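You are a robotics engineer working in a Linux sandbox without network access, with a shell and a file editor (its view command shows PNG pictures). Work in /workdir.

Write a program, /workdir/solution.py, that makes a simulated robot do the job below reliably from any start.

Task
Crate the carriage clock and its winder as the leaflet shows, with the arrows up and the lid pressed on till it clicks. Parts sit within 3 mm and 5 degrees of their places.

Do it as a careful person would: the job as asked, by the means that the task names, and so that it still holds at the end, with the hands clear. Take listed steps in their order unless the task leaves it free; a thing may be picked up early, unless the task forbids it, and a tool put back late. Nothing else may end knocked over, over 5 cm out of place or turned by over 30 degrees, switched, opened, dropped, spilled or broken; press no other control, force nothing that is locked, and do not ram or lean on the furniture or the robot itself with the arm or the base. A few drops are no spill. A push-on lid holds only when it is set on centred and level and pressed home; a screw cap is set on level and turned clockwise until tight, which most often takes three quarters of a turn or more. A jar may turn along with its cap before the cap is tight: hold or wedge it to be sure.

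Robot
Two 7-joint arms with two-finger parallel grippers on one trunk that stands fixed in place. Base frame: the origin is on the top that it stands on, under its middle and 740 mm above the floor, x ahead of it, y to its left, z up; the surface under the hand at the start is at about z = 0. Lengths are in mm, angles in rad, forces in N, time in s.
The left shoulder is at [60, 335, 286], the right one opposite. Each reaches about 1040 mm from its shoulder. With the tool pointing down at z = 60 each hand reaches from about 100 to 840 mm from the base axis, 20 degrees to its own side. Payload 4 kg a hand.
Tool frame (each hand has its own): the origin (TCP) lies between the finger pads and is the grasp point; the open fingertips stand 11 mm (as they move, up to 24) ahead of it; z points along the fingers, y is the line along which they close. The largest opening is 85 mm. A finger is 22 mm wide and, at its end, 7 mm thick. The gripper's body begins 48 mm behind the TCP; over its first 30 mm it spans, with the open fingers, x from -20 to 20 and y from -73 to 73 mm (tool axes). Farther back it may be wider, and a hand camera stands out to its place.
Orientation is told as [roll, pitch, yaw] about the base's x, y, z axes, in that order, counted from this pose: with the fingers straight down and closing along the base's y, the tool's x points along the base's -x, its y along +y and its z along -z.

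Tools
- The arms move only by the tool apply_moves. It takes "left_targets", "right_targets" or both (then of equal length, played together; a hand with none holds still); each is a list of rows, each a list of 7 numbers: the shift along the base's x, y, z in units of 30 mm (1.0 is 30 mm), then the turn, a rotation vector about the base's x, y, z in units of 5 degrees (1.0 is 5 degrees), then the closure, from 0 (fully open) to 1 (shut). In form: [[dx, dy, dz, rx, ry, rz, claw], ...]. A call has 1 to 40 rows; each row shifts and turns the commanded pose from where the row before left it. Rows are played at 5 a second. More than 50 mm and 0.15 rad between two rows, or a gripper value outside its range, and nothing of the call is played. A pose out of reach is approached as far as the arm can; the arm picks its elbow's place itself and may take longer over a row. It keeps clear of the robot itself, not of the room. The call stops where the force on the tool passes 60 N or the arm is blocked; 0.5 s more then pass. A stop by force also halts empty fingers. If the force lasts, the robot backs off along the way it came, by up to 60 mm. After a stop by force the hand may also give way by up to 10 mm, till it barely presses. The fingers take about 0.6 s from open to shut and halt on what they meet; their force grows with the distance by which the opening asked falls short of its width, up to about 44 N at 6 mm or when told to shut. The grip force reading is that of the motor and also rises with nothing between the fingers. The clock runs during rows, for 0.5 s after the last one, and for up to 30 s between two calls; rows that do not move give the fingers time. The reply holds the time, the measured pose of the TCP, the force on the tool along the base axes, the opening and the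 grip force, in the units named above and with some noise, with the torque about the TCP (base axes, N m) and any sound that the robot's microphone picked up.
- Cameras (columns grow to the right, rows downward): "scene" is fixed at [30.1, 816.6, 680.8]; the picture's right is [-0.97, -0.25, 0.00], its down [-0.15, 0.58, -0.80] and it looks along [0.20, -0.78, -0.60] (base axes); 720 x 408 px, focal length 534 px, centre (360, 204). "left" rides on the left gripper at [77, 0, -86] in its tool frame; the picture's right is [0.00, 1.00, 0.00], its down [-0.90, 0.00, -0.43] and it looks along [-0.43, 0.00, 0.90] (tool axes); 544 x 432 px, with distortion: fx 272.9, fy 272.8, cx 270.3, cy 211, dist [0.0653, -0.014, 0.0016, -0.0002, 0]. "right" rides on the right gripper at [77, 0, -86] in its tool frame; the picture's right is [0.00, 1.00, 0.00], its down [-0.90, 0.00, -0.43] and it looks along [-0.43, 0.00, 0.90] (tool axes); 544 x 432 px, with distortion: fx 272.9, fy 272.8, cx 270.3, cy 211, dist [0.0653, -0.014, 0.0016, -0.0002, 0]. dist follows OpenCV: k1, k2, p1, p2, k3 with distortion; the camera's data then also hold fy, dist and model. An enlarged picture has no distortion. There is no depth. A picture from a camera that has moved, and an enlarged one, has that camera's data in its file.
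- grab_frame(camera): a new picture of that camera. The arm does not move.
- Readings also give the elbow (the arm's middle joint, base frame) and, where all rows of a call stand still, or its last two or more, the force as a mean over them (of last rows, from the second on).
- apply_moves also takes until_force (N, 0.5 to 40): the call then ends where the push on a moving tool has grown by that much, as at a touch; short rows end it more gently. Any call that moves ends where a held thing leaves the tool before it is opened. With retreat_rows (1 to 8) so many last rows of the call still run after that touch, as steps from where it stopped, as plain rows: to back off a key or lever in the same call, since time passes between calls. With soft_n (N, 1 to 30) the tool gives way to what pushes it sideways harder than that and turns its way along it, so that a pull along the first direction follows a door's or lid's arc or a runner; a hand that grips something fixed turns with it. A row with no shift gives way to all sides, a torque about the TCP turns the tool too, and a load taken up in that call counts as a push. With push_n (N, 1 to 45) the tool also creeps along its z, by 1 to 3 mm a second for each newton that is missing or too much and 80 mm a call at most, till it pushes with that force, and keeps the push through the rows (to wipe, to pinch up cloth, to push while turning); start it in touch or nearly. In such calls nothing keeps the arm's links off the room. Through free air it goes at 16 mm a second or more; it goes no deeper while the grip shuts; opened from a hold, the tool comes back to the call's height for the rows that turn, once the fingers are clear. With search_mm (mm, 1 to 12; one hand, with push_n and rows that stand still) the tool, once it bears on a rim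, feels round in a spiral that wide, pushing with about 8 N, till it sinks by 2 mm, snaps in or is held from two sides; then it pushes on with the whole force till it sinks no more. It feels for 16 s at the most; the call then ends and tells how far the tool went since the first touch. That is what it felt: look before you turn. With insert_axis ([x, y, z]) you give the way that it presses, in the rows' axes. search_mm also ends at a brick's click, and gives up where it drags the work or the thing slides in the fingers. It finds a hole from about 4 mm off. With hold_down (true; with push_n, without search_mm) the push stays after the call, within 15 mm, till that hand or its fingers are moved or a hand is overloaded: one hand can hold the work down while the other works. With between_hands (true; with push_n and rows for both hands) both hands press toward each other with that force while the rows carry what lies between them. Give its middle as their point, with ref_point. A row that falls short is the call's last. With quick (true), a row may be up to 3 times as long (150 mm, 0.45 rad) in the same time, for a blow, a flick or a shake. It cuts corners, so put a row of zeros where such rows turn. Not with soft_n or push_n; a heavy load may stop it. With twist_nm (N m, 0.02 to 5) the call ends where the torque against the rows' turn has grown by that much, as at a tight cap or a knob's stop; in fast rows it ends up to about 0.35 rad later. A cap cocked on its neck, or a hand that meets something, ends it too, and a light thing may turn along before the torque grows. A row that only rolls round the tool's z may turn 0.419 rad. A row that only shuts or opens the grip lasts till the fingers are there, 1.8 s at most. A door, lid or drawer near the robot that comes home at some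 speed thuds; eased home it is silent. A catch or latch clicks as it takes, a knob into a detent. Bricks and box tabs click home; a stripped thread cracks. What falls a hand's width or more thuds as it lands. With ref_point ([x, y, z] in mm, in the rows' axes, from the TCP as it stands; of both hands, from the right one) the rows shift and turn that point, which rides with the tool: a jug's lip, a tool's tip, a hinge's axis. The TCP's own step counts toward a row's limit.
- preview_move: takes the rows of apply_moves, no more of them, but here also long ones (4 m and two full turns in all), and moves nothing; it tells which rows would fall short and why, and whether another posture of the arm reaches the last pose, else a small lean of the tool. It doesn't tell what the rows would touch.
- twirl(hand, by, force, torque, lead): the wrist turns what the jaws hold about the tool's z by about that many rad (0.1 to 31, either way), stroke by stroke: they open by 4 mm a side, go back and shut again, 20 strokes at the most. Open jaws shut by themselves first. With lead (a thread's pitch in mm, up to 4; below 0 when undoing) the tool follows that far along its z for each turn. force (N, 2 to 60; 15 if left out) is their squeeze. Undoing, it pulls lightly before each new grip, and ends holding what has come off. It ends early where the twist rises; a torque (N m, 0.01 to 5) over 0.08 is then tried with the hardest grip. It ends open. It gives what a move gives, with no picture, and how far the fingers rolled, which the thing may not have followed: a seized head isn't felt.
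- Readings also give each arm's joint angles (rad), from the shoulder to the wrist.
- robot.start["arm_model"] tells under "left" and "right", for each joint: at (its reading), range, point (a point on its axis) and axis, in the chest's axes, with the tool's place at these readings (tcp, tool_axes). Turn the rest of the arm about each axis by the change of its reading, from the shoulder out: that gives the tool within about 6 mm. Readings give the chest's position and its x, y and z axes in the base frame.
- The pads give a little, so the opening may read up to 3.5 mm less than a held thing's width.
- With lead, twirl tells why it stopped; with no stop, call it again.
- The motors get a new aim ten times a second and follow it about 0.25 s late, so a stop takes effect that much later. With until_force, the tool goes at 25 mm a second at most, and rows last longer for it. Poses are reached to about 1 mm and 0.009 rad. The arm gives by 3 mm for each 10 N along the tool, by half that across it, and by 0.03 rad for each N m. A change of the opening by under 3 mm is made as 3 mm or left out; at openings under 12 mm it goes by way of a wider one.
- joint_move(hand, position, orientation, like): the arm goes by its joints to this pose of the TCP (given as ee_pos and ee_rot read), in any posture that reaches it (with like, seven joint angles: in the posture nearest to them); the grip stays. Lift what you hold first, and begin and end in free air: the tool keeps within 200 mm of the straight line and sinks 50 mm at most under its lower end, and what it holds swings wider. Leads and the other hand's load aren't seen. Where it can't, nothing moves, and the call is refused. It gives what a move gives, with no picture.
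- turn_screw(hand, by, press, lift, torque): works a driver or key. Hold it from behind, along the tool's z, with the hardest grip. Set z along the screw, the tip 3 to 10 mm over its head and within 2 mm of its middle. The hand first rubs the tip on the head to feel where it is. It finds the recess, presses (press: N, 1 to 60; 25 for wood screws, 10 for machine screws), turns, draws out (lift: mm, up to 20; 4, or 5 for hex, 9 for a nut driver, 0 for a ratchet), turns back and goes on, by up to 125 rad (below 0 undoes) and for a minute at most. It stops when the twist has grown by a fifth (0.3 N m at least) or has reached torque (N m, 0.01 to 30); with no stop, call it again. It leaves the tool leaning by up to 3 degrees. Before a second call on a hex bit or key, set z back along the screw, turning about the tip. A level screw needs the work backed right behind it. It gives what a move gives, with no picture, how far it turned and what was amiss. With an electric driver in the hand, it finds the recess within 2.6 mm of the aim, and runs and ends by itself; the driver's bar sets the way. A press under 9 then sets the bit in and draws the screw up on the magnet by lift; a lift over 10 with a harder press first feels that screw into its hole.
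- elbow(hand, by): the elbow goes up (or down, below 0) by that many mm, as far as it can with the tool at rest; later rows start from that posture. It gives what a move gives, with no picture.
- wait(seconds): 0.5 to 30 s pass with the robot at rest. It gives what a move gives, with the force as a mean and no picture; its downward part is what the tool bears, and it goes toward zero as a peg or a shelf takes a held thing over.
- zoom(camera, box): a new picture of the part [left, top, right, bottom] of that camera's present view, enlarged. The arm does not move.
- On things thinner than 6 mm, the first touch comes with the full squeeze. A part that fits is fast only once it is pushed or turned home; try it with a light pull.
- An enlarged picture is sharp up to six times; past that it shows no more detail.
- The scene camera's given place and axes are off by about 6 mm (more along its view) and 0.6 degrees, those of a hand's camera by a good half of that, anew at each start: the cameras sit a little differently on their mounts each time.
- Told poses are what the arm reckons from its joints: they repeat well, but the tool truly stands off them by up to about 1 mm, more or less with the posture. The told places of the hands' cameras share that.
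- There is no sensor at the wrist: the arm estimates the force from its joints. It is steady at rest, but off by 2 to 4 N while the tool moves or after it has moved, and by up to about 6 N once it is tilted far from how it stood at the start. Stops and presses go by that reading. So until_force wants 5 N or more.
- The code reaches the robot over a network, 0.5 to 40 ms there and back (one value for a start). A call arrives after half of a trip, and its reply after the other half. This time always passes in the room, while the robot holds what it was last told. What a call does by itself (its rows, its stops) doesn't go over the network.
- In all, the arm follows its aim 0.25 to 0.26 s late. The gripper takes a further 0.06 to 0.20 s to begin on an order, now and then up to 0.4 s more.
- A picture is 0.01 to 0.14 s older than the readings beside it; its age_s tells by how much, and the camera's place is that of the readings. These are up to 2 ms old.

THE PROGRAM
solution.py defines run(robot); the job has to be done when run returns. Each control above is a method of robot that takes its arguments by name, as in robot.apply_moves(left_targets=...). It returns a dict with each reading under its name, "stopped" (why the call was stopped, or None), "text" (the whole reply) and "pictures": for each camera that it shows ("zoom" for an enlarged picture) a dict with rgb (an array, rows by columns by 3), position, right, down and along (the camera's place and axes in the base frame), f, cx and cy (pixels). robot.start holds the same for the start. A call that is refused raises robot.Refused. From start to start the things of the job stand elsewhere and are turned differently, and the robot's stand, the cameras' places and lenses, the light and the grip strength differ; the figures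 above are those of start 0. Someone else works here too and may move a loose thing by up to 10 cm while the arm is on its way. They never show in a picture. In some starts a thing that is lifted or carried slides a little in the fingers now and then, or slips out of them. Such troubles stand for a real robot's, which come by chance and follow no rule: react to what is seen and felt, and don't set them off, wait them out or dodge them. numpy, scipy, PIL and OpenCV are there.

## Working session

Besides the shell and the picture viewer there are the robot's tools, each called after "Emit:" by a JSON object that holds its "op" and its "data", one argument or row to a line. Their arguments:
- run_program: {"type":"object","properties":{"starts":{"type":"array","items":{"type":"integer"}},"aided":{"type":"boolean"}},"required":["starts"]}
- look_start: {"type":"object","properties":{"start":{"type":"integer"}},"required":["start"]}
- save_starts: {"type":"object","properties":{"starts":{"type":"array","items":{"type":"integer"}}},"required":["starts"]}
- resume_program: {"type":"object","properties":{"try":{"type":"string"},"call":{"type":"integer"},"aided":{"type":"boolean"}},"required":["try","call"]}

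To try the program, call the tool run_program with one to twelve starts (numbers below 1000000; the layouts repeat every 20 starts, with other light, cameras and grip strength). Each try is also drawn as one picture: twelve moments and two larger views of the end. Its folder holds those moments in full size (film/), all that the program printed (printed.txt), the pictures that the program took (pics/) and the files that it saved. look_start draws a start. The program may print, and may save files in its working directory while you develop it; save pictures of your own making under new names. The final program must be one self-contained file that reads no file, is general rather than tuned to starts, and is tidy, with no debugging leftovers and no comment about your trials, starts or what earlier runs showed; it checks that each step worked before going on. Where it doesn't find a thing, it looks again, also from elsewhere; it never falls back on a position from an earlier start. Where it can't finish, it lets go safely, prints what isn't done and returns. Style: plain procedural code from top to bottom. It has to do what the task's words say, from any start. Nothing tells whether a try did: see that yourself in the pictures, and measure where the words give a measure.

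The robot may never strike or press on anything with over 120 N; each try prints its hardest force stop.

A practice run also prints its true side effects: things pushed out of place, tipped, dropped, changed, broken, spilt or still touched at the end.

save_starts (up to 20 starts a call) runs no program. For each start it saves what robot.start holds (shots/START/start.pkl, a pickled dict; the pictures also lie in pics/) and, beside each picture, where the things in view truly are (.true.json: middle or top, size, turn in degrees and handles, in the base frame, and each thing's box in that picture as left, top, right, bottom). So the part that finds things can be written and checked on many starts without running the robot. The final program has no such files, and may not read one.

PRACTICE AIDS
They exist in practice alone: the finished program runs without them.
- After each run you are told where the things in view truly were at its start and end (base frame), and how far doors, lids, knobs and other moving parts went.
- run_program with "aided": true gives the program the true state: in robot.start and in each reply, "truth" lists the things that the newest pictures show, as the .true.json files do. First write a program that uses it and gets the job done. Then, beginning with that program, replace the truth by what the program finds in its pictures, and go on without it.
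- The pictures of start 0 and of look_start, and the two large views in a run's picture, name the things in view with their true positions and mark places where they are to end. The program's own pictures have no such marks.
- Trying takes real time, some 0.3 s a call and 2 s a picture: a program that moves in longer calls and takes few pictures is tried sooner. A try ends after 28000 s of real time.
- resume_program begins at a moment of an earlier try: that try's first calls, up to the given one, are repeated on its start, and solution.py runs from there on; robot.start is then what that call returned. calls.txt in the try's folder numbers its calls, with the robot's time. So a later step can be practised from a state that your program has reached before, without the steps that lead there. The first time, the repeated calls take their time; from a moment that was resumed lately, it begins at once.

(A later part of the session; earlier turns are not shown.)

View /tmp/sc0.png

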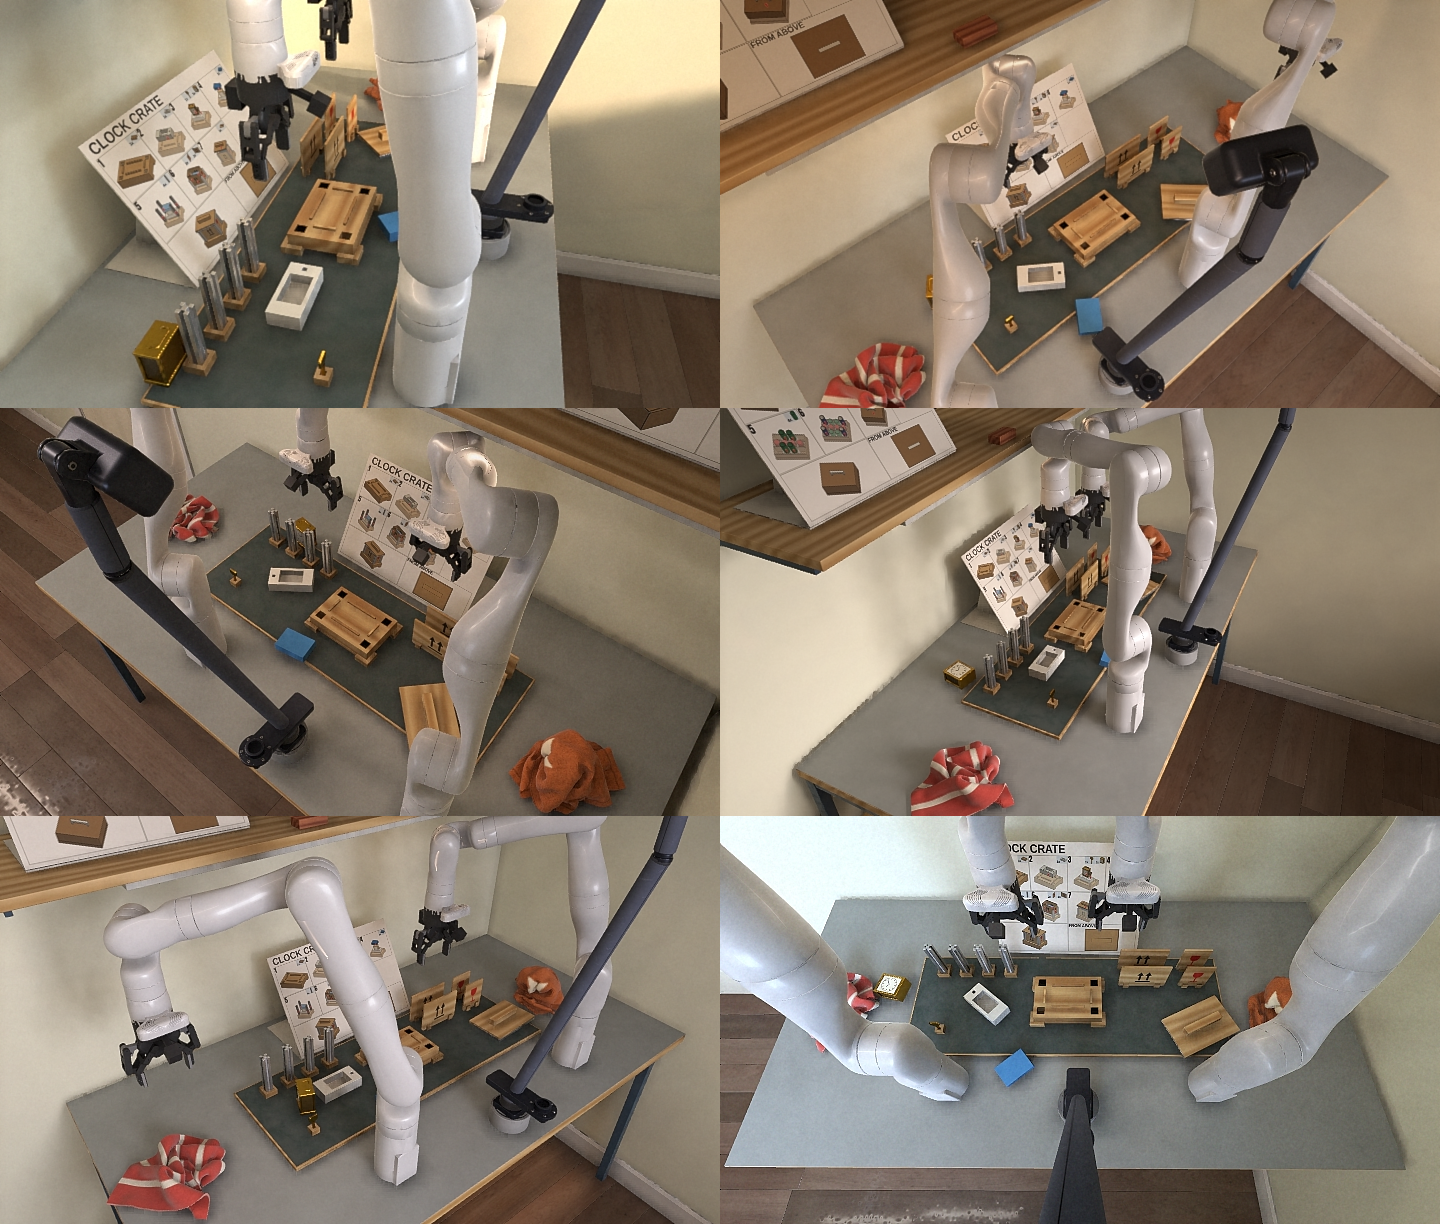

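View /tmp/sc1.png

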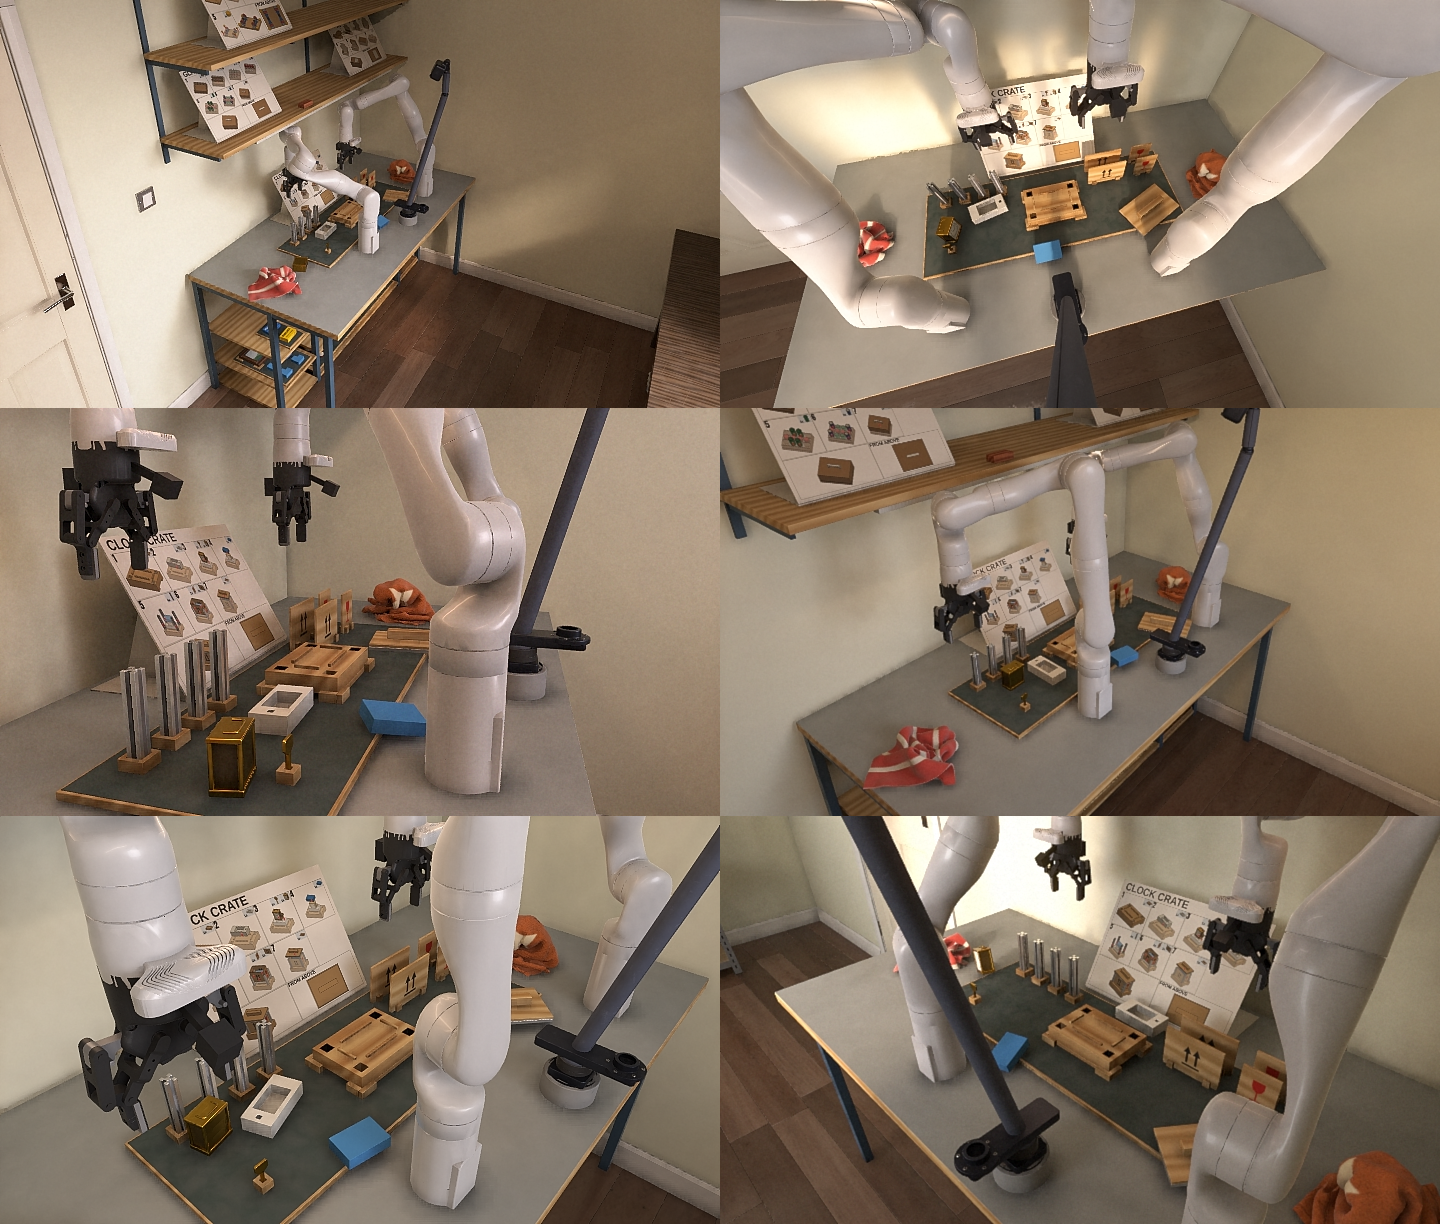

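View /tmp/sc2.png

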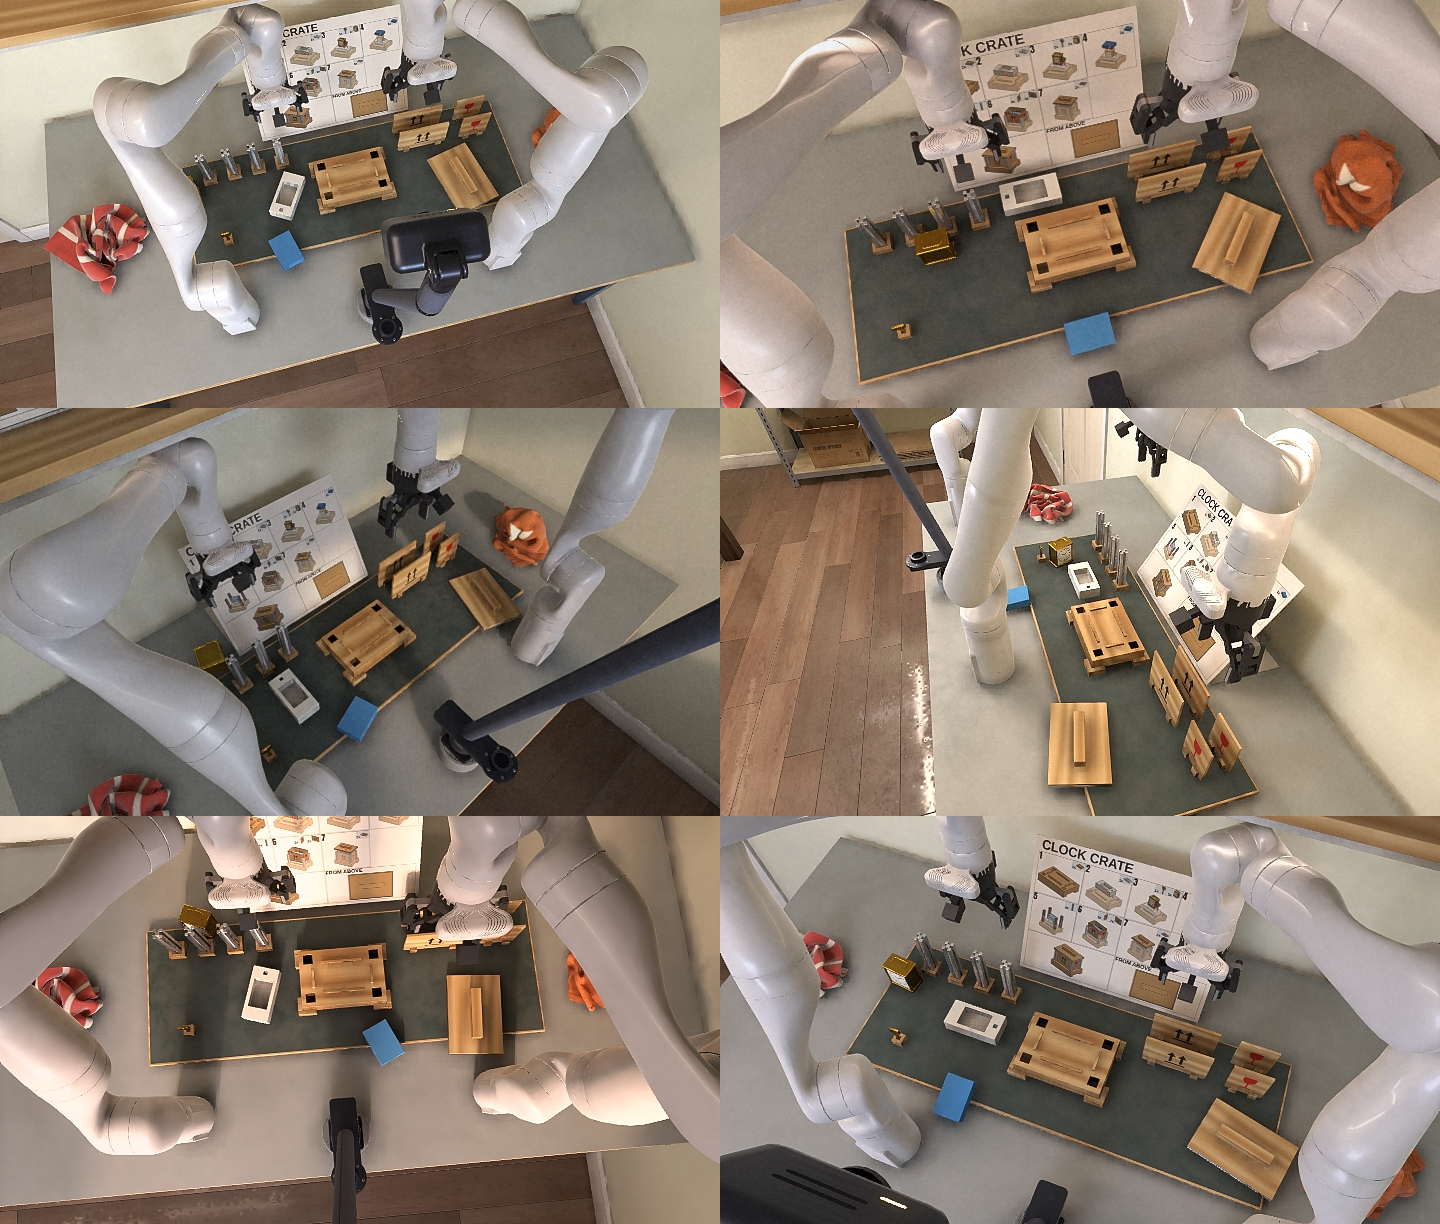

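```bash
cd /workdir; mkdir -p dev; cat > dev/lib0.py <<'EOF'
import numpy as np, time, pickle, json
from scipy.spatial.transform import Rotation as Rot
from PIL import Image
R0 = np.diag([-1.0, 1.0, -1.0])
def rot_of(rpy): return Rot.from_euler('xyz', rpy).as_matrix() @ R0
def ypr(yaw=0,pitch=0,roll=0): return rot_of(np.radians([roll,pitch,yaw]))
class S: pass
def init(robot):
    S.robot=robot; S.last=robot.start
    S.p={h:np.array(robot.start[h+'_ee_pos'],float) for h in('left','right')}
    S.R={h:rot_of(robot.start[h+'_ee_rot']) for h in('left','right')}
    S.c={h:0.0 if robot.start[h+'_opening']>80 else 1.0 for h in('left','right')}
def go(h,p=None,R=None,c=None,step=40,rstep=0.12,hold=0,**kw):
    p=S.p[h] if p is None else np.array(p,float); R=S.R[h] if R is None else R; c=S.c[h] if c is None else c
    d=p-S.p[h]; rv=Rot.from_matrix(R@S.R[h].T).as_rotvec()
    n=max(1,int(np.ceil(max(np.linalg.norm(d)/step,np.linalg.norm(rv)/rstep))))
    rows=[list(d/n/30)+list(np.degrees(rv)/n/5)+[c]]*n+[[0]*6+[c]]*hold
    while rows:
        r=S.robot.apply_moves(**{h+'_targets':[[float(v) for v in x] for x in rows[:40]]},**kw); rows=rows[40:]
    S.p[h]=p;S.R[h]=R;S.c[h]=c;S.last=r
    if r['stopped']:
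        print('STOP',r['stopped']); S.p[h]=np.array(r[h+'_ee_pos'],float); S.R[h]=rot_of(r[h+'_ee_rot'])
    return r
def save(name,pic):
    Image.fromarray(pic['rgb']).save(name+'.png')
    pickle.dump(dict(pic),open(name+'.pkl','wb'))
EOF
cat dev/lib0.py > solution.py; cat >> solution.py <<'EOF'
def run(robot):
    init(robot)
    t=time.time()
    r=go('left',[330,420,300]); print(time.time()-t, r.keys(), r['pictures'].keys()); print(r['text'])
    r=go('right',[330,-250,300]); print(time.time()-t)
    for i,b in enumerate([(295,15,495,215),(300,35,400,105),(390,45,490,115),(298,85,398,155),(380,95,480,165),(296,125,396,195),(380,140,480,210)]):
        z=robot.zoom(camera='scene',box=list(b)); print(time.time()-t,z['pictures'].keys(), z['pictures']['zoom']['rgb'].shape)
        save('z%d'%i,z['pictures']['zoom'])
    print(z['text'])
    r=go('left',[400,60,290],ypr(0,-30))
    r=go('left',[430,60,230],ypr(0,-35))
    for i,b in enumerate([(0,0,544,432),(100,0,300,160),(250,0,450,160),(100,120,300,280),(250,120,450,280)]):
        z=robot.zoom(camera='left',box=list(b)); print(time.time()-t,z['pictures'].keys(), z['pictures']['zoom']['rgb'].shape)
        save('h%d'%i,z['pictures']['zoom'])
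    print({k:v for k,v in z['pictures']['zoom'].items() if k!='rgb'})
    print([a for a in dir(robot) if not a.startswith('__')])
    print(json.dumps(robot.start.get('truth'))[:1500])
EOF
```

```text
(no output)
```

Emit:
{"op": "run_program", "data": {
  "starts": [17],
  "aided": true
}}

```text
start 17: the program ran to its end; ended at 10 s after 16 calls; force stops 0; side effects: none; picture: runs/002_start17/film.png
truly, at the start (base frame, mm): foam bed middle [340.0, 290.0, 29.0], turned -90.0 degrees; carriage clock middle [385.0, 484.0, 50.0], turned -97.0 degrees; clock winder middle [250.0, 425.0, 43.0], turned -90.0 degrees; foam cap middle [175.0, 257.0, 24.0], turned -180.0 degrees; corner post middle [435.0, 250.0, 78.0], turned -90.0 degrees; corner post middle [435.0, 315.0, 78.0], turned -90.0 degrees; corner post middle [435.0, 380.0, 78.0], turned -90.0 degrees; corner post middle [435.0, 445.0, 78.0], turned -90.0 degrees; long panel middle [450.0, -130.0, 61.0], turned -90.0 degrees; short panel middle [450.0, -275.0, 61.0], turned -90.0 degrees; long panel middle [395.0, -130.0, 61.0], turned -90.0 degrees; short panel middle [395.0, -275.0, 61.0], turned -90.0 degrees; crate lid middle [279.0, -300.0, 31.0], turned -104.0 degrees; crate leaflet middle [616.0, 60.0, 133.0], turned -90.0 degrees; crate base middle [335.0, 80.0, 37.0], turned -90.0 degrees; crate job board middle [335.0, 80.0, 15.0], turned -90.0 degrees
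truly, at the end (base frame, mm): foam bed middle [340.0, 290.0, 29.0], turned -90.0 degrees; carriage clock middle [385.0, 484.0, 50.0], turned -97.0 degrees; foam cap middle [175.0, 257.0, 24.0], turned -180.0 degrees; corner post middle [435.0, 250.0, 78.0], turned -90.0 degrees; corner post middle [435.0, 315.0, 78.0], turned -90.0 degrees; corner post middle [435.0, 380.0, 78.0], turned -90.0 degrees; corner post middle [435.0, 445.0, 78.0], turned -90.0 degrees; long panel middle [450.0, -130.0, 61.0], turned -90.0 degrees; short panel middle [450.0, -275.0, 61.0], turned -90.0 degrees; long panel middle [395.0, -130.0, 61.0], turned -90.0 degrees; short panel middle [395.0, -275.0, 61.0], turned -90.0 degrees; crate lid middle [279.0, -300.0, 31.0], turned -104.0 degrees; crate base middle [335.0, 80.0, 37.0], turned -90.0 degrees; crate leaflet middle [616.0, 60.0, 133.0], turned -90.0 degrees; crate job board middle [335.0, 80.0, 15.0], turned -90.0 degrees; orange t-shirt middle [321.0, -521.0, 32.0], its own corners (two of the hem, then the upper outer ends) [[236.0, -535.0, 2.0], [313.0, -517.0, 1.0], [369.0, -619.0, 1.0], [264.0, -447.0, 1.0]], the middle of its top edge [411.0, -549.0, 2.0], 20% lying open
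0.0], [0.0, 1.0, 0.0], [0.0, 0.0, 1.0]]
3.0727927684783936
3.7247743606567383 dict_keys(['zoom']) (408, 720, 3)
4.440052509307861 dict_keys(['zoom']) (408, 720, 3)
5.1444008350372314 dict_keys(['zoom']) (408, 720, 3)
5.783180475234985 dict_keys(['zoom']) (408, 720, 3)
6.421226739883423 dict_keys(['zoom']) (408, 720, 3)
7.125513076782227 dict_keys(['zoom']) (408, 720, 3)
7.766902208328247 dict_keys(['zoom']) (408, 720, 3)
5.83 times; it has an f, cx and cy of its own
12.995736598968506 dict_keys(['zoom']) (435, 544, 3)
13.66675090789795 dict_keys(['zoom']) (435, 544, 3)
14.38554859161377 dict_keys(['zoom']) (435, 544, 3)
15.050059795379639 dict_keys(['zoom']) (435, 544, 3)
15.697188138961792 dict_keys(['zoom']) (435, 544, 3)
{'position': array([318.5,  60. , 257.5]), 'right': array([ 0.0026,  1.    , -0.004 ]), 'down': array([0.4949, 0.0022, 0.8689]), 'along': array([ 0.8689, -0.0043, -0.4949]), 'f': 746.2, 'cx': 59.7, 'cy': 247.3, 'age_s': 0.035}
['Refused', '_answer', '_n', 'start']
[{"name": "foam bed", "centre": [340.0, 290.0, 29.0], "size": [118.0, 58.0, 30.0], "yaw": -90.0, "tilt": 0, "foot_top_z": [14.0, 44.0]}, {"name": "carriage clock", "centre": [385.0, 484.0, 50.0], "size": [62.0, 40.0, 72.0], "yaw": -97.0, "tilt": 0, "foot_top_z": [14.0, 86.0]}, {"name": "clock winder", "centre": [250.0, 425.0, 43.0], "size": [24.0, 7.0, 50.0], "yaw": -90.0, "tilt": 0, "foot_top_z": [18.0, 68.0]}, {"name": "foam cap", "centre": [175.0, 257.0, 24.0], "size": [84.0, 58.0, 23.0], "yaw": -180.0, "tilt": 19, "foot_top_z": [0.0, 49.0]}, {"name": "corner post", "centre": [435.0, 250.0, 78.0], "size": [20.0, 20.0, 119.0], "yaw": -90.0, "tilt": 0, "foot_top_z": [18.0, 137.0]}, {"name": "corner post", "centre": [435.0, 315.0, 78.0], "size": [20.0, 20.0, 119.0], "yaw": -90.0, "tilt": 0,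 "foot_top_z": [18.0, 137.0]}, {"name": "corner post", "centre": [435.0, 380.0, 78.0], "size": [20.0, 20.0, 119.0], "yaw": -90.0, "tilt": 0, "foot_top_z": [18.0, 137.0]}, {"name": "corner post", "centre": [435.0, 445.0, 78.0], "size": [20.0, 20.0, 119.0], "yaw": -90.0, "tilt": 0, "foot_top_z": [18.0, 137.0]}, {"name": "long panel", "centre": [450.0, -130.0, 61.0], "size": [134.0, 5.0, 94.0], "yaw": -90.0, "tilt": 0, "foot_top_z": [14.0, 108.0]}, {"name": "short panel", "centre": [450.0, -275.0, 61.0], "size": [76.0, 5.0, 94.0], "yaw": -90.0, "tilt": 0, "foot_top_z": [14.0, 108.0]}, {"name": "long panel", "centre": [395.0, -130.0, 61.0], "size": [134.0, 5.0, 94.0], "yaw": -90.0, "tilt": 0, "
```

```bash
cd /workdir; ls -R runs/002_start17 | head -80; cat runs/002_start17/printed.txt | head -40; cat runs/002_start17/calls.txt | cut -c1-200; ls
```

```text
runs/002_start17:
calls.txt
film
film.png
h0.pkl
h0.png
h1.pkl
h1.png
h2.pkl
h2.png
h3.pkl
h3.png
h4.pkl
h4.png
pics
printed.txt
solution.py
z0.pkl
z0.png
z1.pkl
z1.png
z2.pkl
z2.png
z3.pkl
z3.png
z4.pkl
z4.png
z5.pkl
z5.png
z6.pkl
z6.png

runs/002_start17/film:
00_0s.png
01_0s.png
02_0s.png
03_8s.png
04_8s.png
05_8s.png
06_8s.png
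07_8s.png
08_8s.png
09_10s.png
10_10s.png
11_10s.png

runs/002_start17/pics:
000_left.json
000_left.png
000_right.json
000_right.png
000_scene.json
000_scene.png
003_zoom.json
003_zoom.png
004_zoom.json
004_zoom.png
005_zoom.json
005_zoom.png
006_zoom.json
006_zoom.png
007_zoom.json
007_zoom.png
008_zoom.json
008_zoom.png
009_zoom.json
009_zoom.png
013_zoom.json
013_zoom.png
014_zoom.json
014_zoom.png
015_zoom.json
015_zoom.png
016_zoom.json
016_zoom.png
017_zoom.json
017_zoom.png
1.645460605621338 dict_keys(['stopped', 'text', 't', 'left_ee_pos', 'left_ee_rot', 'left_contact_force', 'left_wrist_torque', 'left_opening', 'left_finger_force', 'left_joint angles', 'left_elbow', 'right_ee_pos', 'right_ee_rot', 'right_contact_force', 'right_wrist_torque', 'right_opening', 'right_finger_force', 'right_joint angles', 'right_elbow', "left joints allow a turn about the tool's z of", 'chest position', 'chest axes', 'truth', 'pictures']) dict_keys([])
t: 1.8
left_ee_pos: [330.0, 419.9, 299.7]
left_ee_rot: [-0.005, -0.003, 0.003]
left_contact_force: [0.1, -0.1, 0.8]
left_wrist_torque: [0.15, -0.13, 0.02]
left_opening: 85.1
left_finger_force: 0.1
left_joint angles: [-1.738, 0.318, -1.724, 1.892, 0.321, 1.309, 3.061]
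left_elbow: [25.9, 452.2, 687.2]
right_ee_pos: [447.3, -110.6, 247.2]
right_ee_rot: [0.0, 0.0, -0.003]
right_contact_force: [-0.6, 0.0, 0.4]
right_wrist_torque: [0.01, -0.07, 0.0]
right_opening: 85.1
right_finger_force: 0.1
right_joint angles: [0.129, 0.438, -0.564, 1.573, 0.244, 1.203, 2.398]
right_elbow: [234.9, -313.9, 668.1]
left joints allow a turn about the tool's z of: [1.047, -6.283]
chest position: [-0.0, -0.1, 285.9]
chest axes: [[1.0, 0.0, 0.0], [0.0, 1.0, 0.0], [0.0, 0.0, 1.0]]
3.0727927684783936
3.7247743606567383 dict_keys(['zoom']) (408, 720, 3)
4.440052509307861 dict_keys(['zoom']) (408, 720, 3)
5.1444008350372314 dict_keys(['zoom']) (408, 720, 3)
5.783180475234985 dict_keys(['zoom']) (408, 720, 3)
6.421226739883423 dict_keys(['zoom']) (408, 720, 3)
7.125513076782227 dict_keys(['zoom']) (408, 720, 3)
7.766902208328247 dict_keys(['zoom']) (408, 720, 3)
5.83 times; it has an f, cx and cy of its own
12.995736598968506 dict_keys(['zoom']) (435, 544, 3)
13.66675090789795 dict_keys(['zoom']) (435, 544, 3)
14.38554859161377 dict_keys(['zoom']) (435, 544, 3)
15.050059795379639 dict_keys(['zoom']) (435, 544, 3)
15.697188138961792 dict_keys(['zoom']) (435, 544, 3)
{'position': array([318.5,  60. , 257.5]), 'right': array([ 0.0026,  1.    , -0.004 ]), 'down': array([0.4949, 0.0022, 0.8689]), 'along': array([ 0.8689, -0.0043, -0.4949]), 'f': 746.2, 'cx': 59.7, 'cy': 247.3, 'age_s': 0.035}
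['Refused', '_answer', '_n', 'start']
[{"name": "foam bed", "centre": [340.0, 290.0, 29.0], "size": [118.0, 58.0, 30.0], "yaw": -90.0, "tilt": 0, "foot_top_z": [14.0, 44.0]}, {"name": "carriage clock", "centre": [385.0, 484.0, 50.0], "size": [62.0, 40.0, 72.0], "yaw": -97.0, "tilt": 0, "foot_top_z": [14.0, 86.0]}, {"name": "clock winder", "centre": [250.0, 425.0, 43.0], "size": [24.0, 7.0, 50.0], "yaw": -90.0, "tilt": 0, "foot_top_z": [18.0, 68.0]}, {"name": "foam cap", "centre": [175.0, 257.0, 24.0], "size": [84.0, 58.0, 23.0], "yaw": -180.0, "tilt": 19, "foot_top_z": [0.0, 49.0]}, {"name": "corner post", "centre": [435.0, 250.0, 78.0], "size": [20.0, 20.0, 119.0], "yaw": -90.0, "tilt": 0, "foot_top_z": [18.0, 137.0]}, {"name": "corner post", "centre": [435.0, 315.0, 78.0], "size": [20.0, 20.0, 119.0], "yaw": -90.0, "tilt": 0, "foot_top_z": [18.0, 137.0]}, {"name": "corner post", "centre": [435.0, 380.0, 78.0], "size": [20.0, 20.0, 119.0], "yaw": -90.0, "tilt": 0, "foot_top_z": [18.0, 137.0]}, {"name": "corner post", "centre": [435.0, 445.0, 78.0], "size": [20.0, 20.0, 119.0], "yaw": -90.0, "tilt": 0, "foot_top_z": [18.0, 137.0]}, {"name": "long panel", "centre": [450.0, -130.0, 61.0], "size": [134.0, 5.0, 94.0], "yaw": -90.0, "tilt": 0, "foot_top_z": [14.0, 108.0]}, {"name": "short panel", "centre": [450.0, -275.0, 61.0], "size": [76.0, 5.0, 94.0], "yaw": -90.0, "tilt": 0, "foot_top_z": [14.0, 108.0]}, {"name": "long panel", "centre": [395.0, -130.0, 61.0], "size": [134.0, 5.0, 94.0], "yaw": -90.0, "tilt": 0, "
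1 1.8 s apply_moves
2 3.3 s apply_moves
3 3.3 s zoom
4 3.5 s zoom
5 3.6 s zoom
6 3.8 s zoom
7 4.0 s zoom
8 4.2 s zoom
9 4.3 s zoom
10 7.8 s apply_moves
11 9.4 s apply_moves
12 9.4 s zoom
13 9.6 s zoom
14 9.8 s zoom
15 9.9 s zoom
16 10.1 s zoom
dev
pics
runs
shots
solution.py
start0
```

View /workdir/runs/002_start17/z0.png

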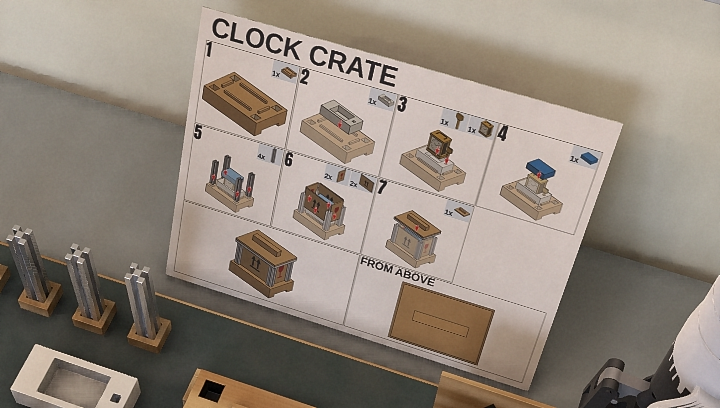

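```bash
cd /workdir/runs/002_start17; python3 -c "
from PIL import Image
import numpy as np
ims=[np.array(Image.open(f'z{i}.png')) for i in range(1,7)]
Image.fromarray(np.vstack([np.hstack(ims[i*2:i*2+2]) for i in range(3)])).save('/tmp/a.png')
ims=[np.array(Image.open(f'h{i}.png').rotate(180)) for i in range(1,5)]
Image.fromarray(np.vstack([np.hstack([ims[3],ims[2]]),np.hstack([ims[1],ims[0]])])).save('/tmp/b.png')
"
```

```text
(no output)
```

View /tmp/a.png

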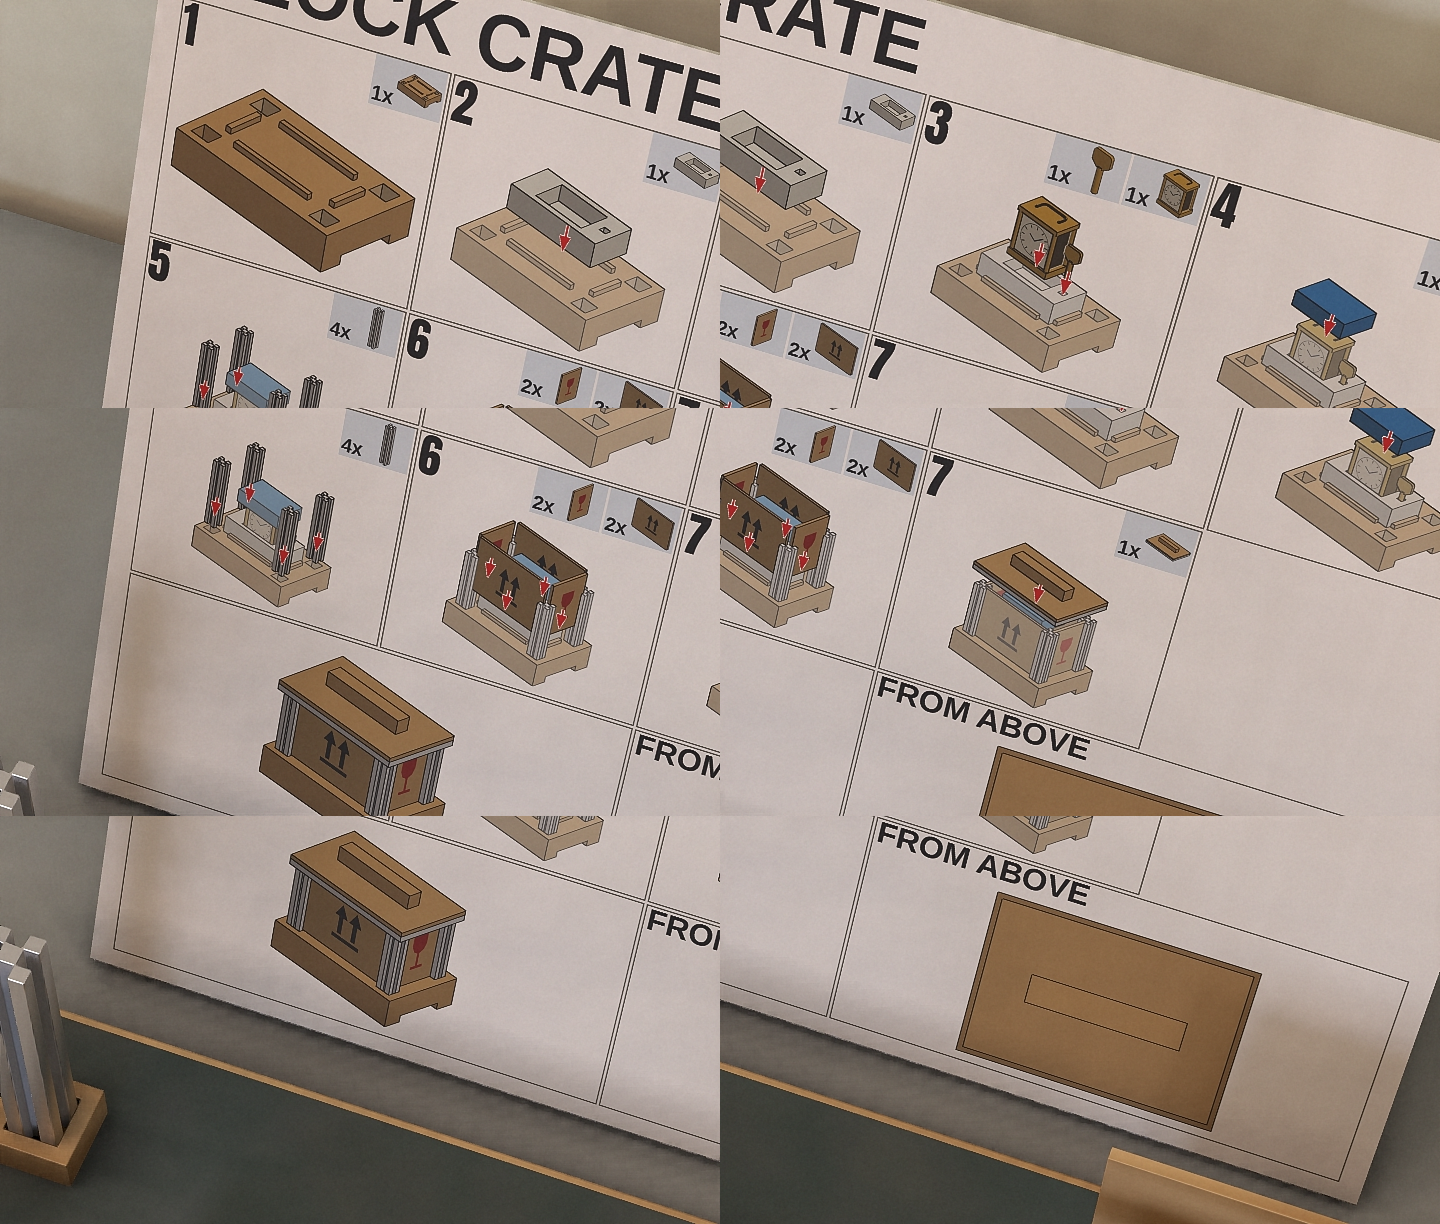

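View /tmp/b.png

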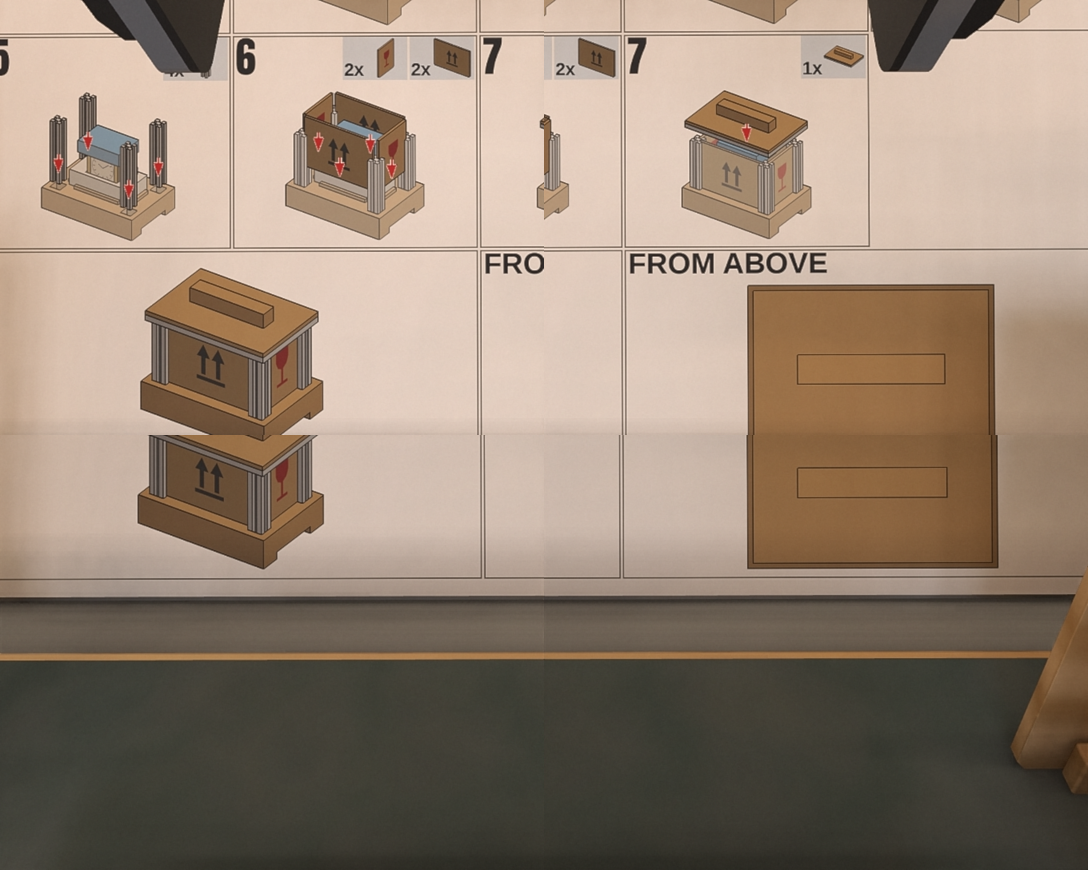

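View /workdir/runs/002_start17/film.png

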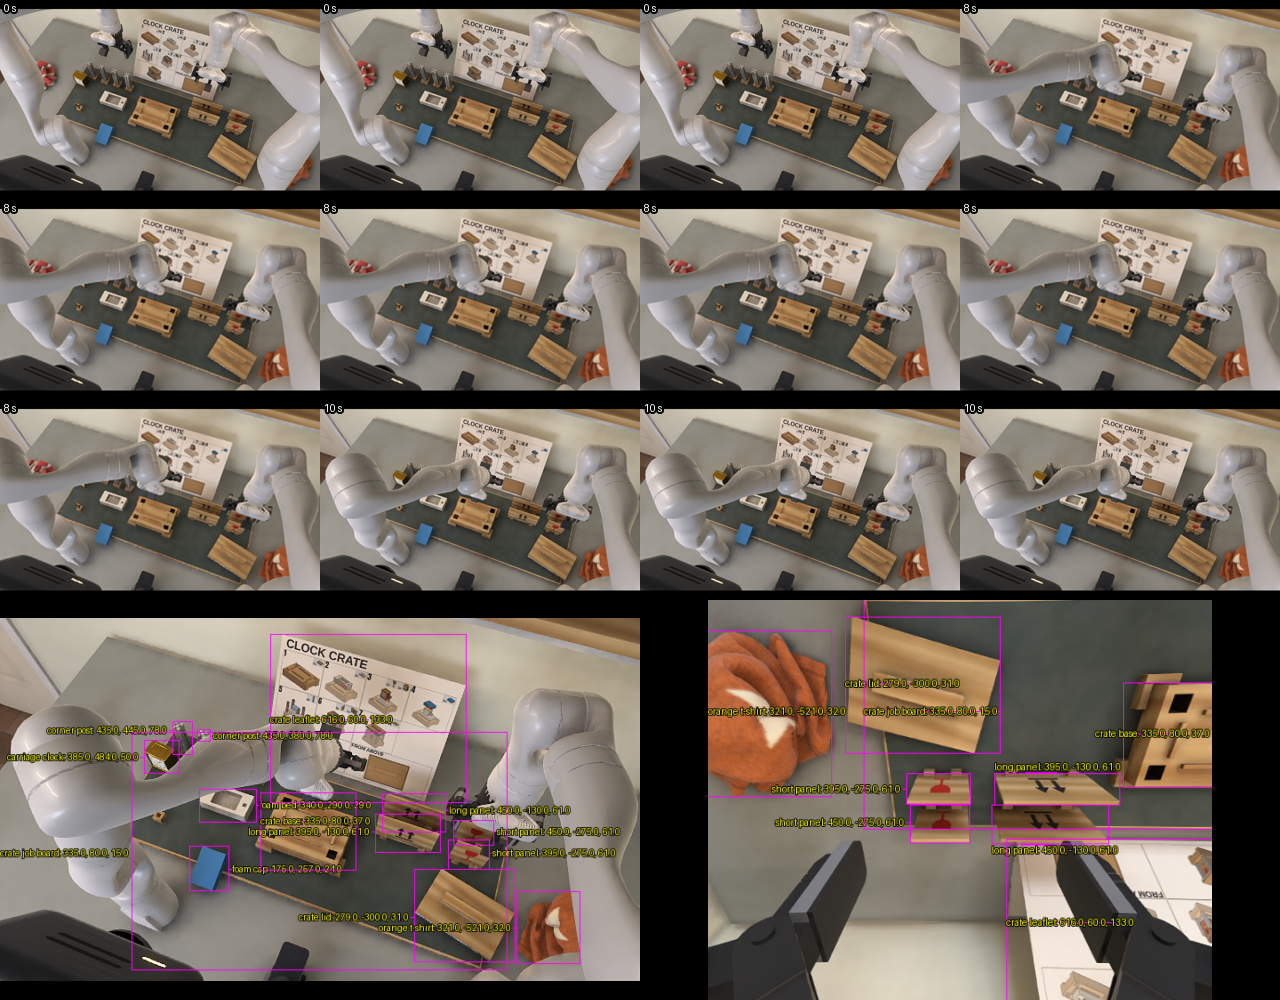

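```bash
cd /workdir; cat >> dev/lib0.py <<'EOF'
CP=np.array([77.,0,-86]); CR=np.array([[0,1,0],[-0.9031,0,-0.4295],[-0.4295,0,0.9031]])
def cam_of(h):
    R=S.R[h]; return S.p[h]+R@CP, CR@R.T
def snap(h,name,pt,size):
    c,A=cam_of(h); v=A@(np.array(pt,float)-c); u=270.3+272.9*v[0]/v[2]; w=211+272.9*v[1]/v[2]
    hw=max(46,272.9*size/2/v[2]); hh=hw*432/544
    u=np.clip(u,hw,544-hw); w=np.clip(w,hh,432-hh)
    z=S.robot.zoom(camera=h,box=[int(u-hw),int(w-hh),int(u+hw),int(w+hh)])
    p=dict(z['pictures']['zoom']); p['tcp']=z[h+'_ee_pos']; p['rot']=z[h+'_ee_rot']
    save(name,p); return p
def view(h,pt,R,dist,v=-0.15):
    A=CR@R.T; d=A[2]+v*A[1]; d/=np.linalg.norm(d)
    p=np.array(pt,float)-d*dist-R@CP
    top=max(S.p[h][2],p[2],190)
    go(h,[*S.p[h][:2],top]); go(h,[*p[:2],top],R); return go(h,p)
EOF
cat dev/lib0.py > solution.py; cat >> solution.py <<'EOF'
def run(robot):
    init(robot)
    go('right',[330,-250,300])
    view('left',[335,80,50],ypr(0,15),200); snap('left','base0',[335,80,50],240)
    for i,(dx,dy) in enumerate([(-35,-60),(-35,60),(35,-60),(35,60)]): snap('left','base0_%d'%i,[335+dx,80+dy,50],110)
    view('left',[335,80,50],ypr(0,-20),220); snap('left','base1',[335,80,40],250)
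    view('left',[340,290,44],ypr(0,15),200); snap('left','bed0',[340,290,44],150)
    view('left',[340,290,44],ypr(0,-10),200); snap('left','bed1',[340,290,44],150)
    view('left',[435,250,137],ypr(0,15),170); snap('left','post0',[435,250,137],50); snap('left','post0b',[435,315,80],140)
    view('left',[435,250,100],ypr(0,-10),240); snap('left','post1',[435,250,80],150); snap('left','post1b',[435,250,25],70);snap('left','post1c',[435,250,130],50)
    view('left',[385,484,86],ypr(0,10),220); snap('left','clk0',[385,484,80],110)
    view('left',[385,484,60],ypr(0,-20),240); snap('left','clk1',[385,484,55],130)
    view('left',[385,484,60],ypr(70,-15),240); snap('left','clk2',[385,484,55],130)
    view('left',[250,425,50],ypr(70,-15),200); snap('left','win0',[250,425,45],90)
    view('left',[250,425,50],ypr(0,-10),200); snap('left','win1',[250,425,45],90)
    view('left',[175,257,30],ypr(-40,0),200); snap('left','cap0',[175,257,25],130)
    go('left',[330,420,300],ypr())
    view('right',[395,-130,60],ypr(0,-10),220); snap('right','L0',[395,-130,60],190)
    view('right',[395,-275,60],ypr(0,-10),220); snap('right','S0',[395,-275,60],150)
    view('right',[420,-275,60],ypr(0,20),240); snap('right','S1',[420,-275,60],150)
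    view('right',[279,-300,30],ypr(0,0),220); snap('right','lid0',[279,-300,30],230)
    view('right',[279,-300,30],ypr(-60,-20),220); snap('right','lid1',[279,-300,30],230)
EOF
cat > dev/mont.py <<'EOF'
import sys
from PIL import Image, ImageDraw
out=sys.argv[1]; cols=int(sys.argv[2]); fs=sys.argv[3:]
ims=[Image.open(f).convert('RGB') for f in fs]
w=max(i.width for i in ims); h=max(i.height for i in ims)
M=Image.new('RGB',(w*cols,h*((len(ims)+cols-1)//cols)))
for k,(i,f) in enumerate(zip(ims,fs)):
    ImageDraw.Draw(i).text((3,3),f[-28:],fill=(255,255,0)); M.paste(i,(k%cols*w,k//cols*h))
M.save(out)
EOF
```

```text
(no output)
```

Emit:
{"op": "run_program", "data": {
  "starts": [17]
}}

```text
start 17: the program crashed; ended at 5 s after 5 calls; force stops 0; side effects: none; picture: runs/003_start17/film.png
truly, at the start (base frame, mm): foam bed middle [340.0, 290.0, 29.0], turned -90.0 degrees; carriage clock middle [385.0, 484.0, 50.0], turned -97.0 degrees; clock winder middle [250.0, 425.0, 43.0], turned -90.0 degrees; foam cap middle [175.0, 257.0, 24.0], turned -180.0 degrees; corner post middle [435.0, 250.0, 78.0], turned -90.0 degrees; corner post middle [435.0, 315.0, 78.0], turned -90.0 degrees; corner post middle [435.0, 380.0, 78.0], turned -90.0 degrees; corner post middle [435.0, 445.0, 78.0], turned -90.0 degrees; long panel middle [450.0, -130.0, 61.0], turned -90.0 degrees; short panel middle [450.0, -275.0, 61.0], turned -90.0 degrees; long panel middle [395.0, -130.0, 61.0], turned -90.0 degrees; short panel middle [395.0, -275.0, 61.0], turned -90.0 degrees; crate lid middle [279.0, -300.0, 31.0], turned -104.0 degrees; crate leaflet middle [616.0, 60.0, 133.0], turned -90.0 degrees; crate base middle [335.0, 80.0, 37.0], turned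 -90.0 degrees; crate job board middle [335.0, 80.0, 15.0], turned -90.0 degrees
truly, at the end (base frame, mm): foam bed middle [340.0, 290.0, 29.0], turned -90.0 degrees; carriage clock middle [385.0, 484.0, 50.0], turned -97.0 degrees; clock winder middle [250.0, 425.0, 43.0], turned -90.0 degrees; foam cap middle [175.0, 257.0, 24.0], turned -180.0 degrees; corner post middle [435.0, 250.0, 78.0], turned -90.0 degrees; corner post middle [435.0, 315.0, 78.0], turned -90.0 degrees; corner post middle [435.0, 380.0, 78.0], turned -90.0 degrees; corner post middle [435.0, 445.0, 78.0], turned -90.0 degrees; long panel middle [450.0, -130.0, 61.0], turned -90.0 degrees; short panel middle [450.0, -275.0, 61.0], turned -90.0 degrees; long panel middle [395.0, -130.0, 61.0], turned -90.0 degrees; short panel middle [395.0, -275.0, 61.0], turned -90.0 degrees; crate lid middle [279.0, -300.0, 31.0], turned -104.0 degrees; crate base middle [335.0, 80.0, 37.0], turned -90.0 degrees; crate job board middle [335.0, 80.0, 15.0], turned -90.0 degrees; crate leaflet middle [616.0, 60.0, 133.0], turned -90.0 degrees
Traceback (most recent call last):
  File "solution.py", line 45, in run
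    view('left',[335,80,50],ypr(0,15),200); snap('left','base0',[335,80,50],240)
                                            ~~~~^^^^^^^^^^^^^^^^^^^^^^^^^^^^^^^^
  File "solution.py", line 35, in snap
    p=dict(z['pictures']['zoom']); p['tcp']=z[h+'_ee_pos']; p['rot']=z[h+'_ee_rot']
                                            ~^^^^^^^^^^^^^
KeyError: 'left_ee_pos'
```

```bash
cd /workdir; sed -i "s/p\['tcp'\]=z\[h+'_ee_pos'\]; p\['rot'\]=z\[h+'_ee_rot'\]/p['tcp']=S.last[h+'_ee_pos']; p['rot']=S.last[h+'_ee_rot']/" solution.py dev/lib0.py; grep -n "tcp" solution.py
```

```text
35:    p=dict(z['pictures']['zoom']); p['tcp']=S.last[h+'_ee_pos']; p['rot']=S.last[h+'_ee_rot']
```

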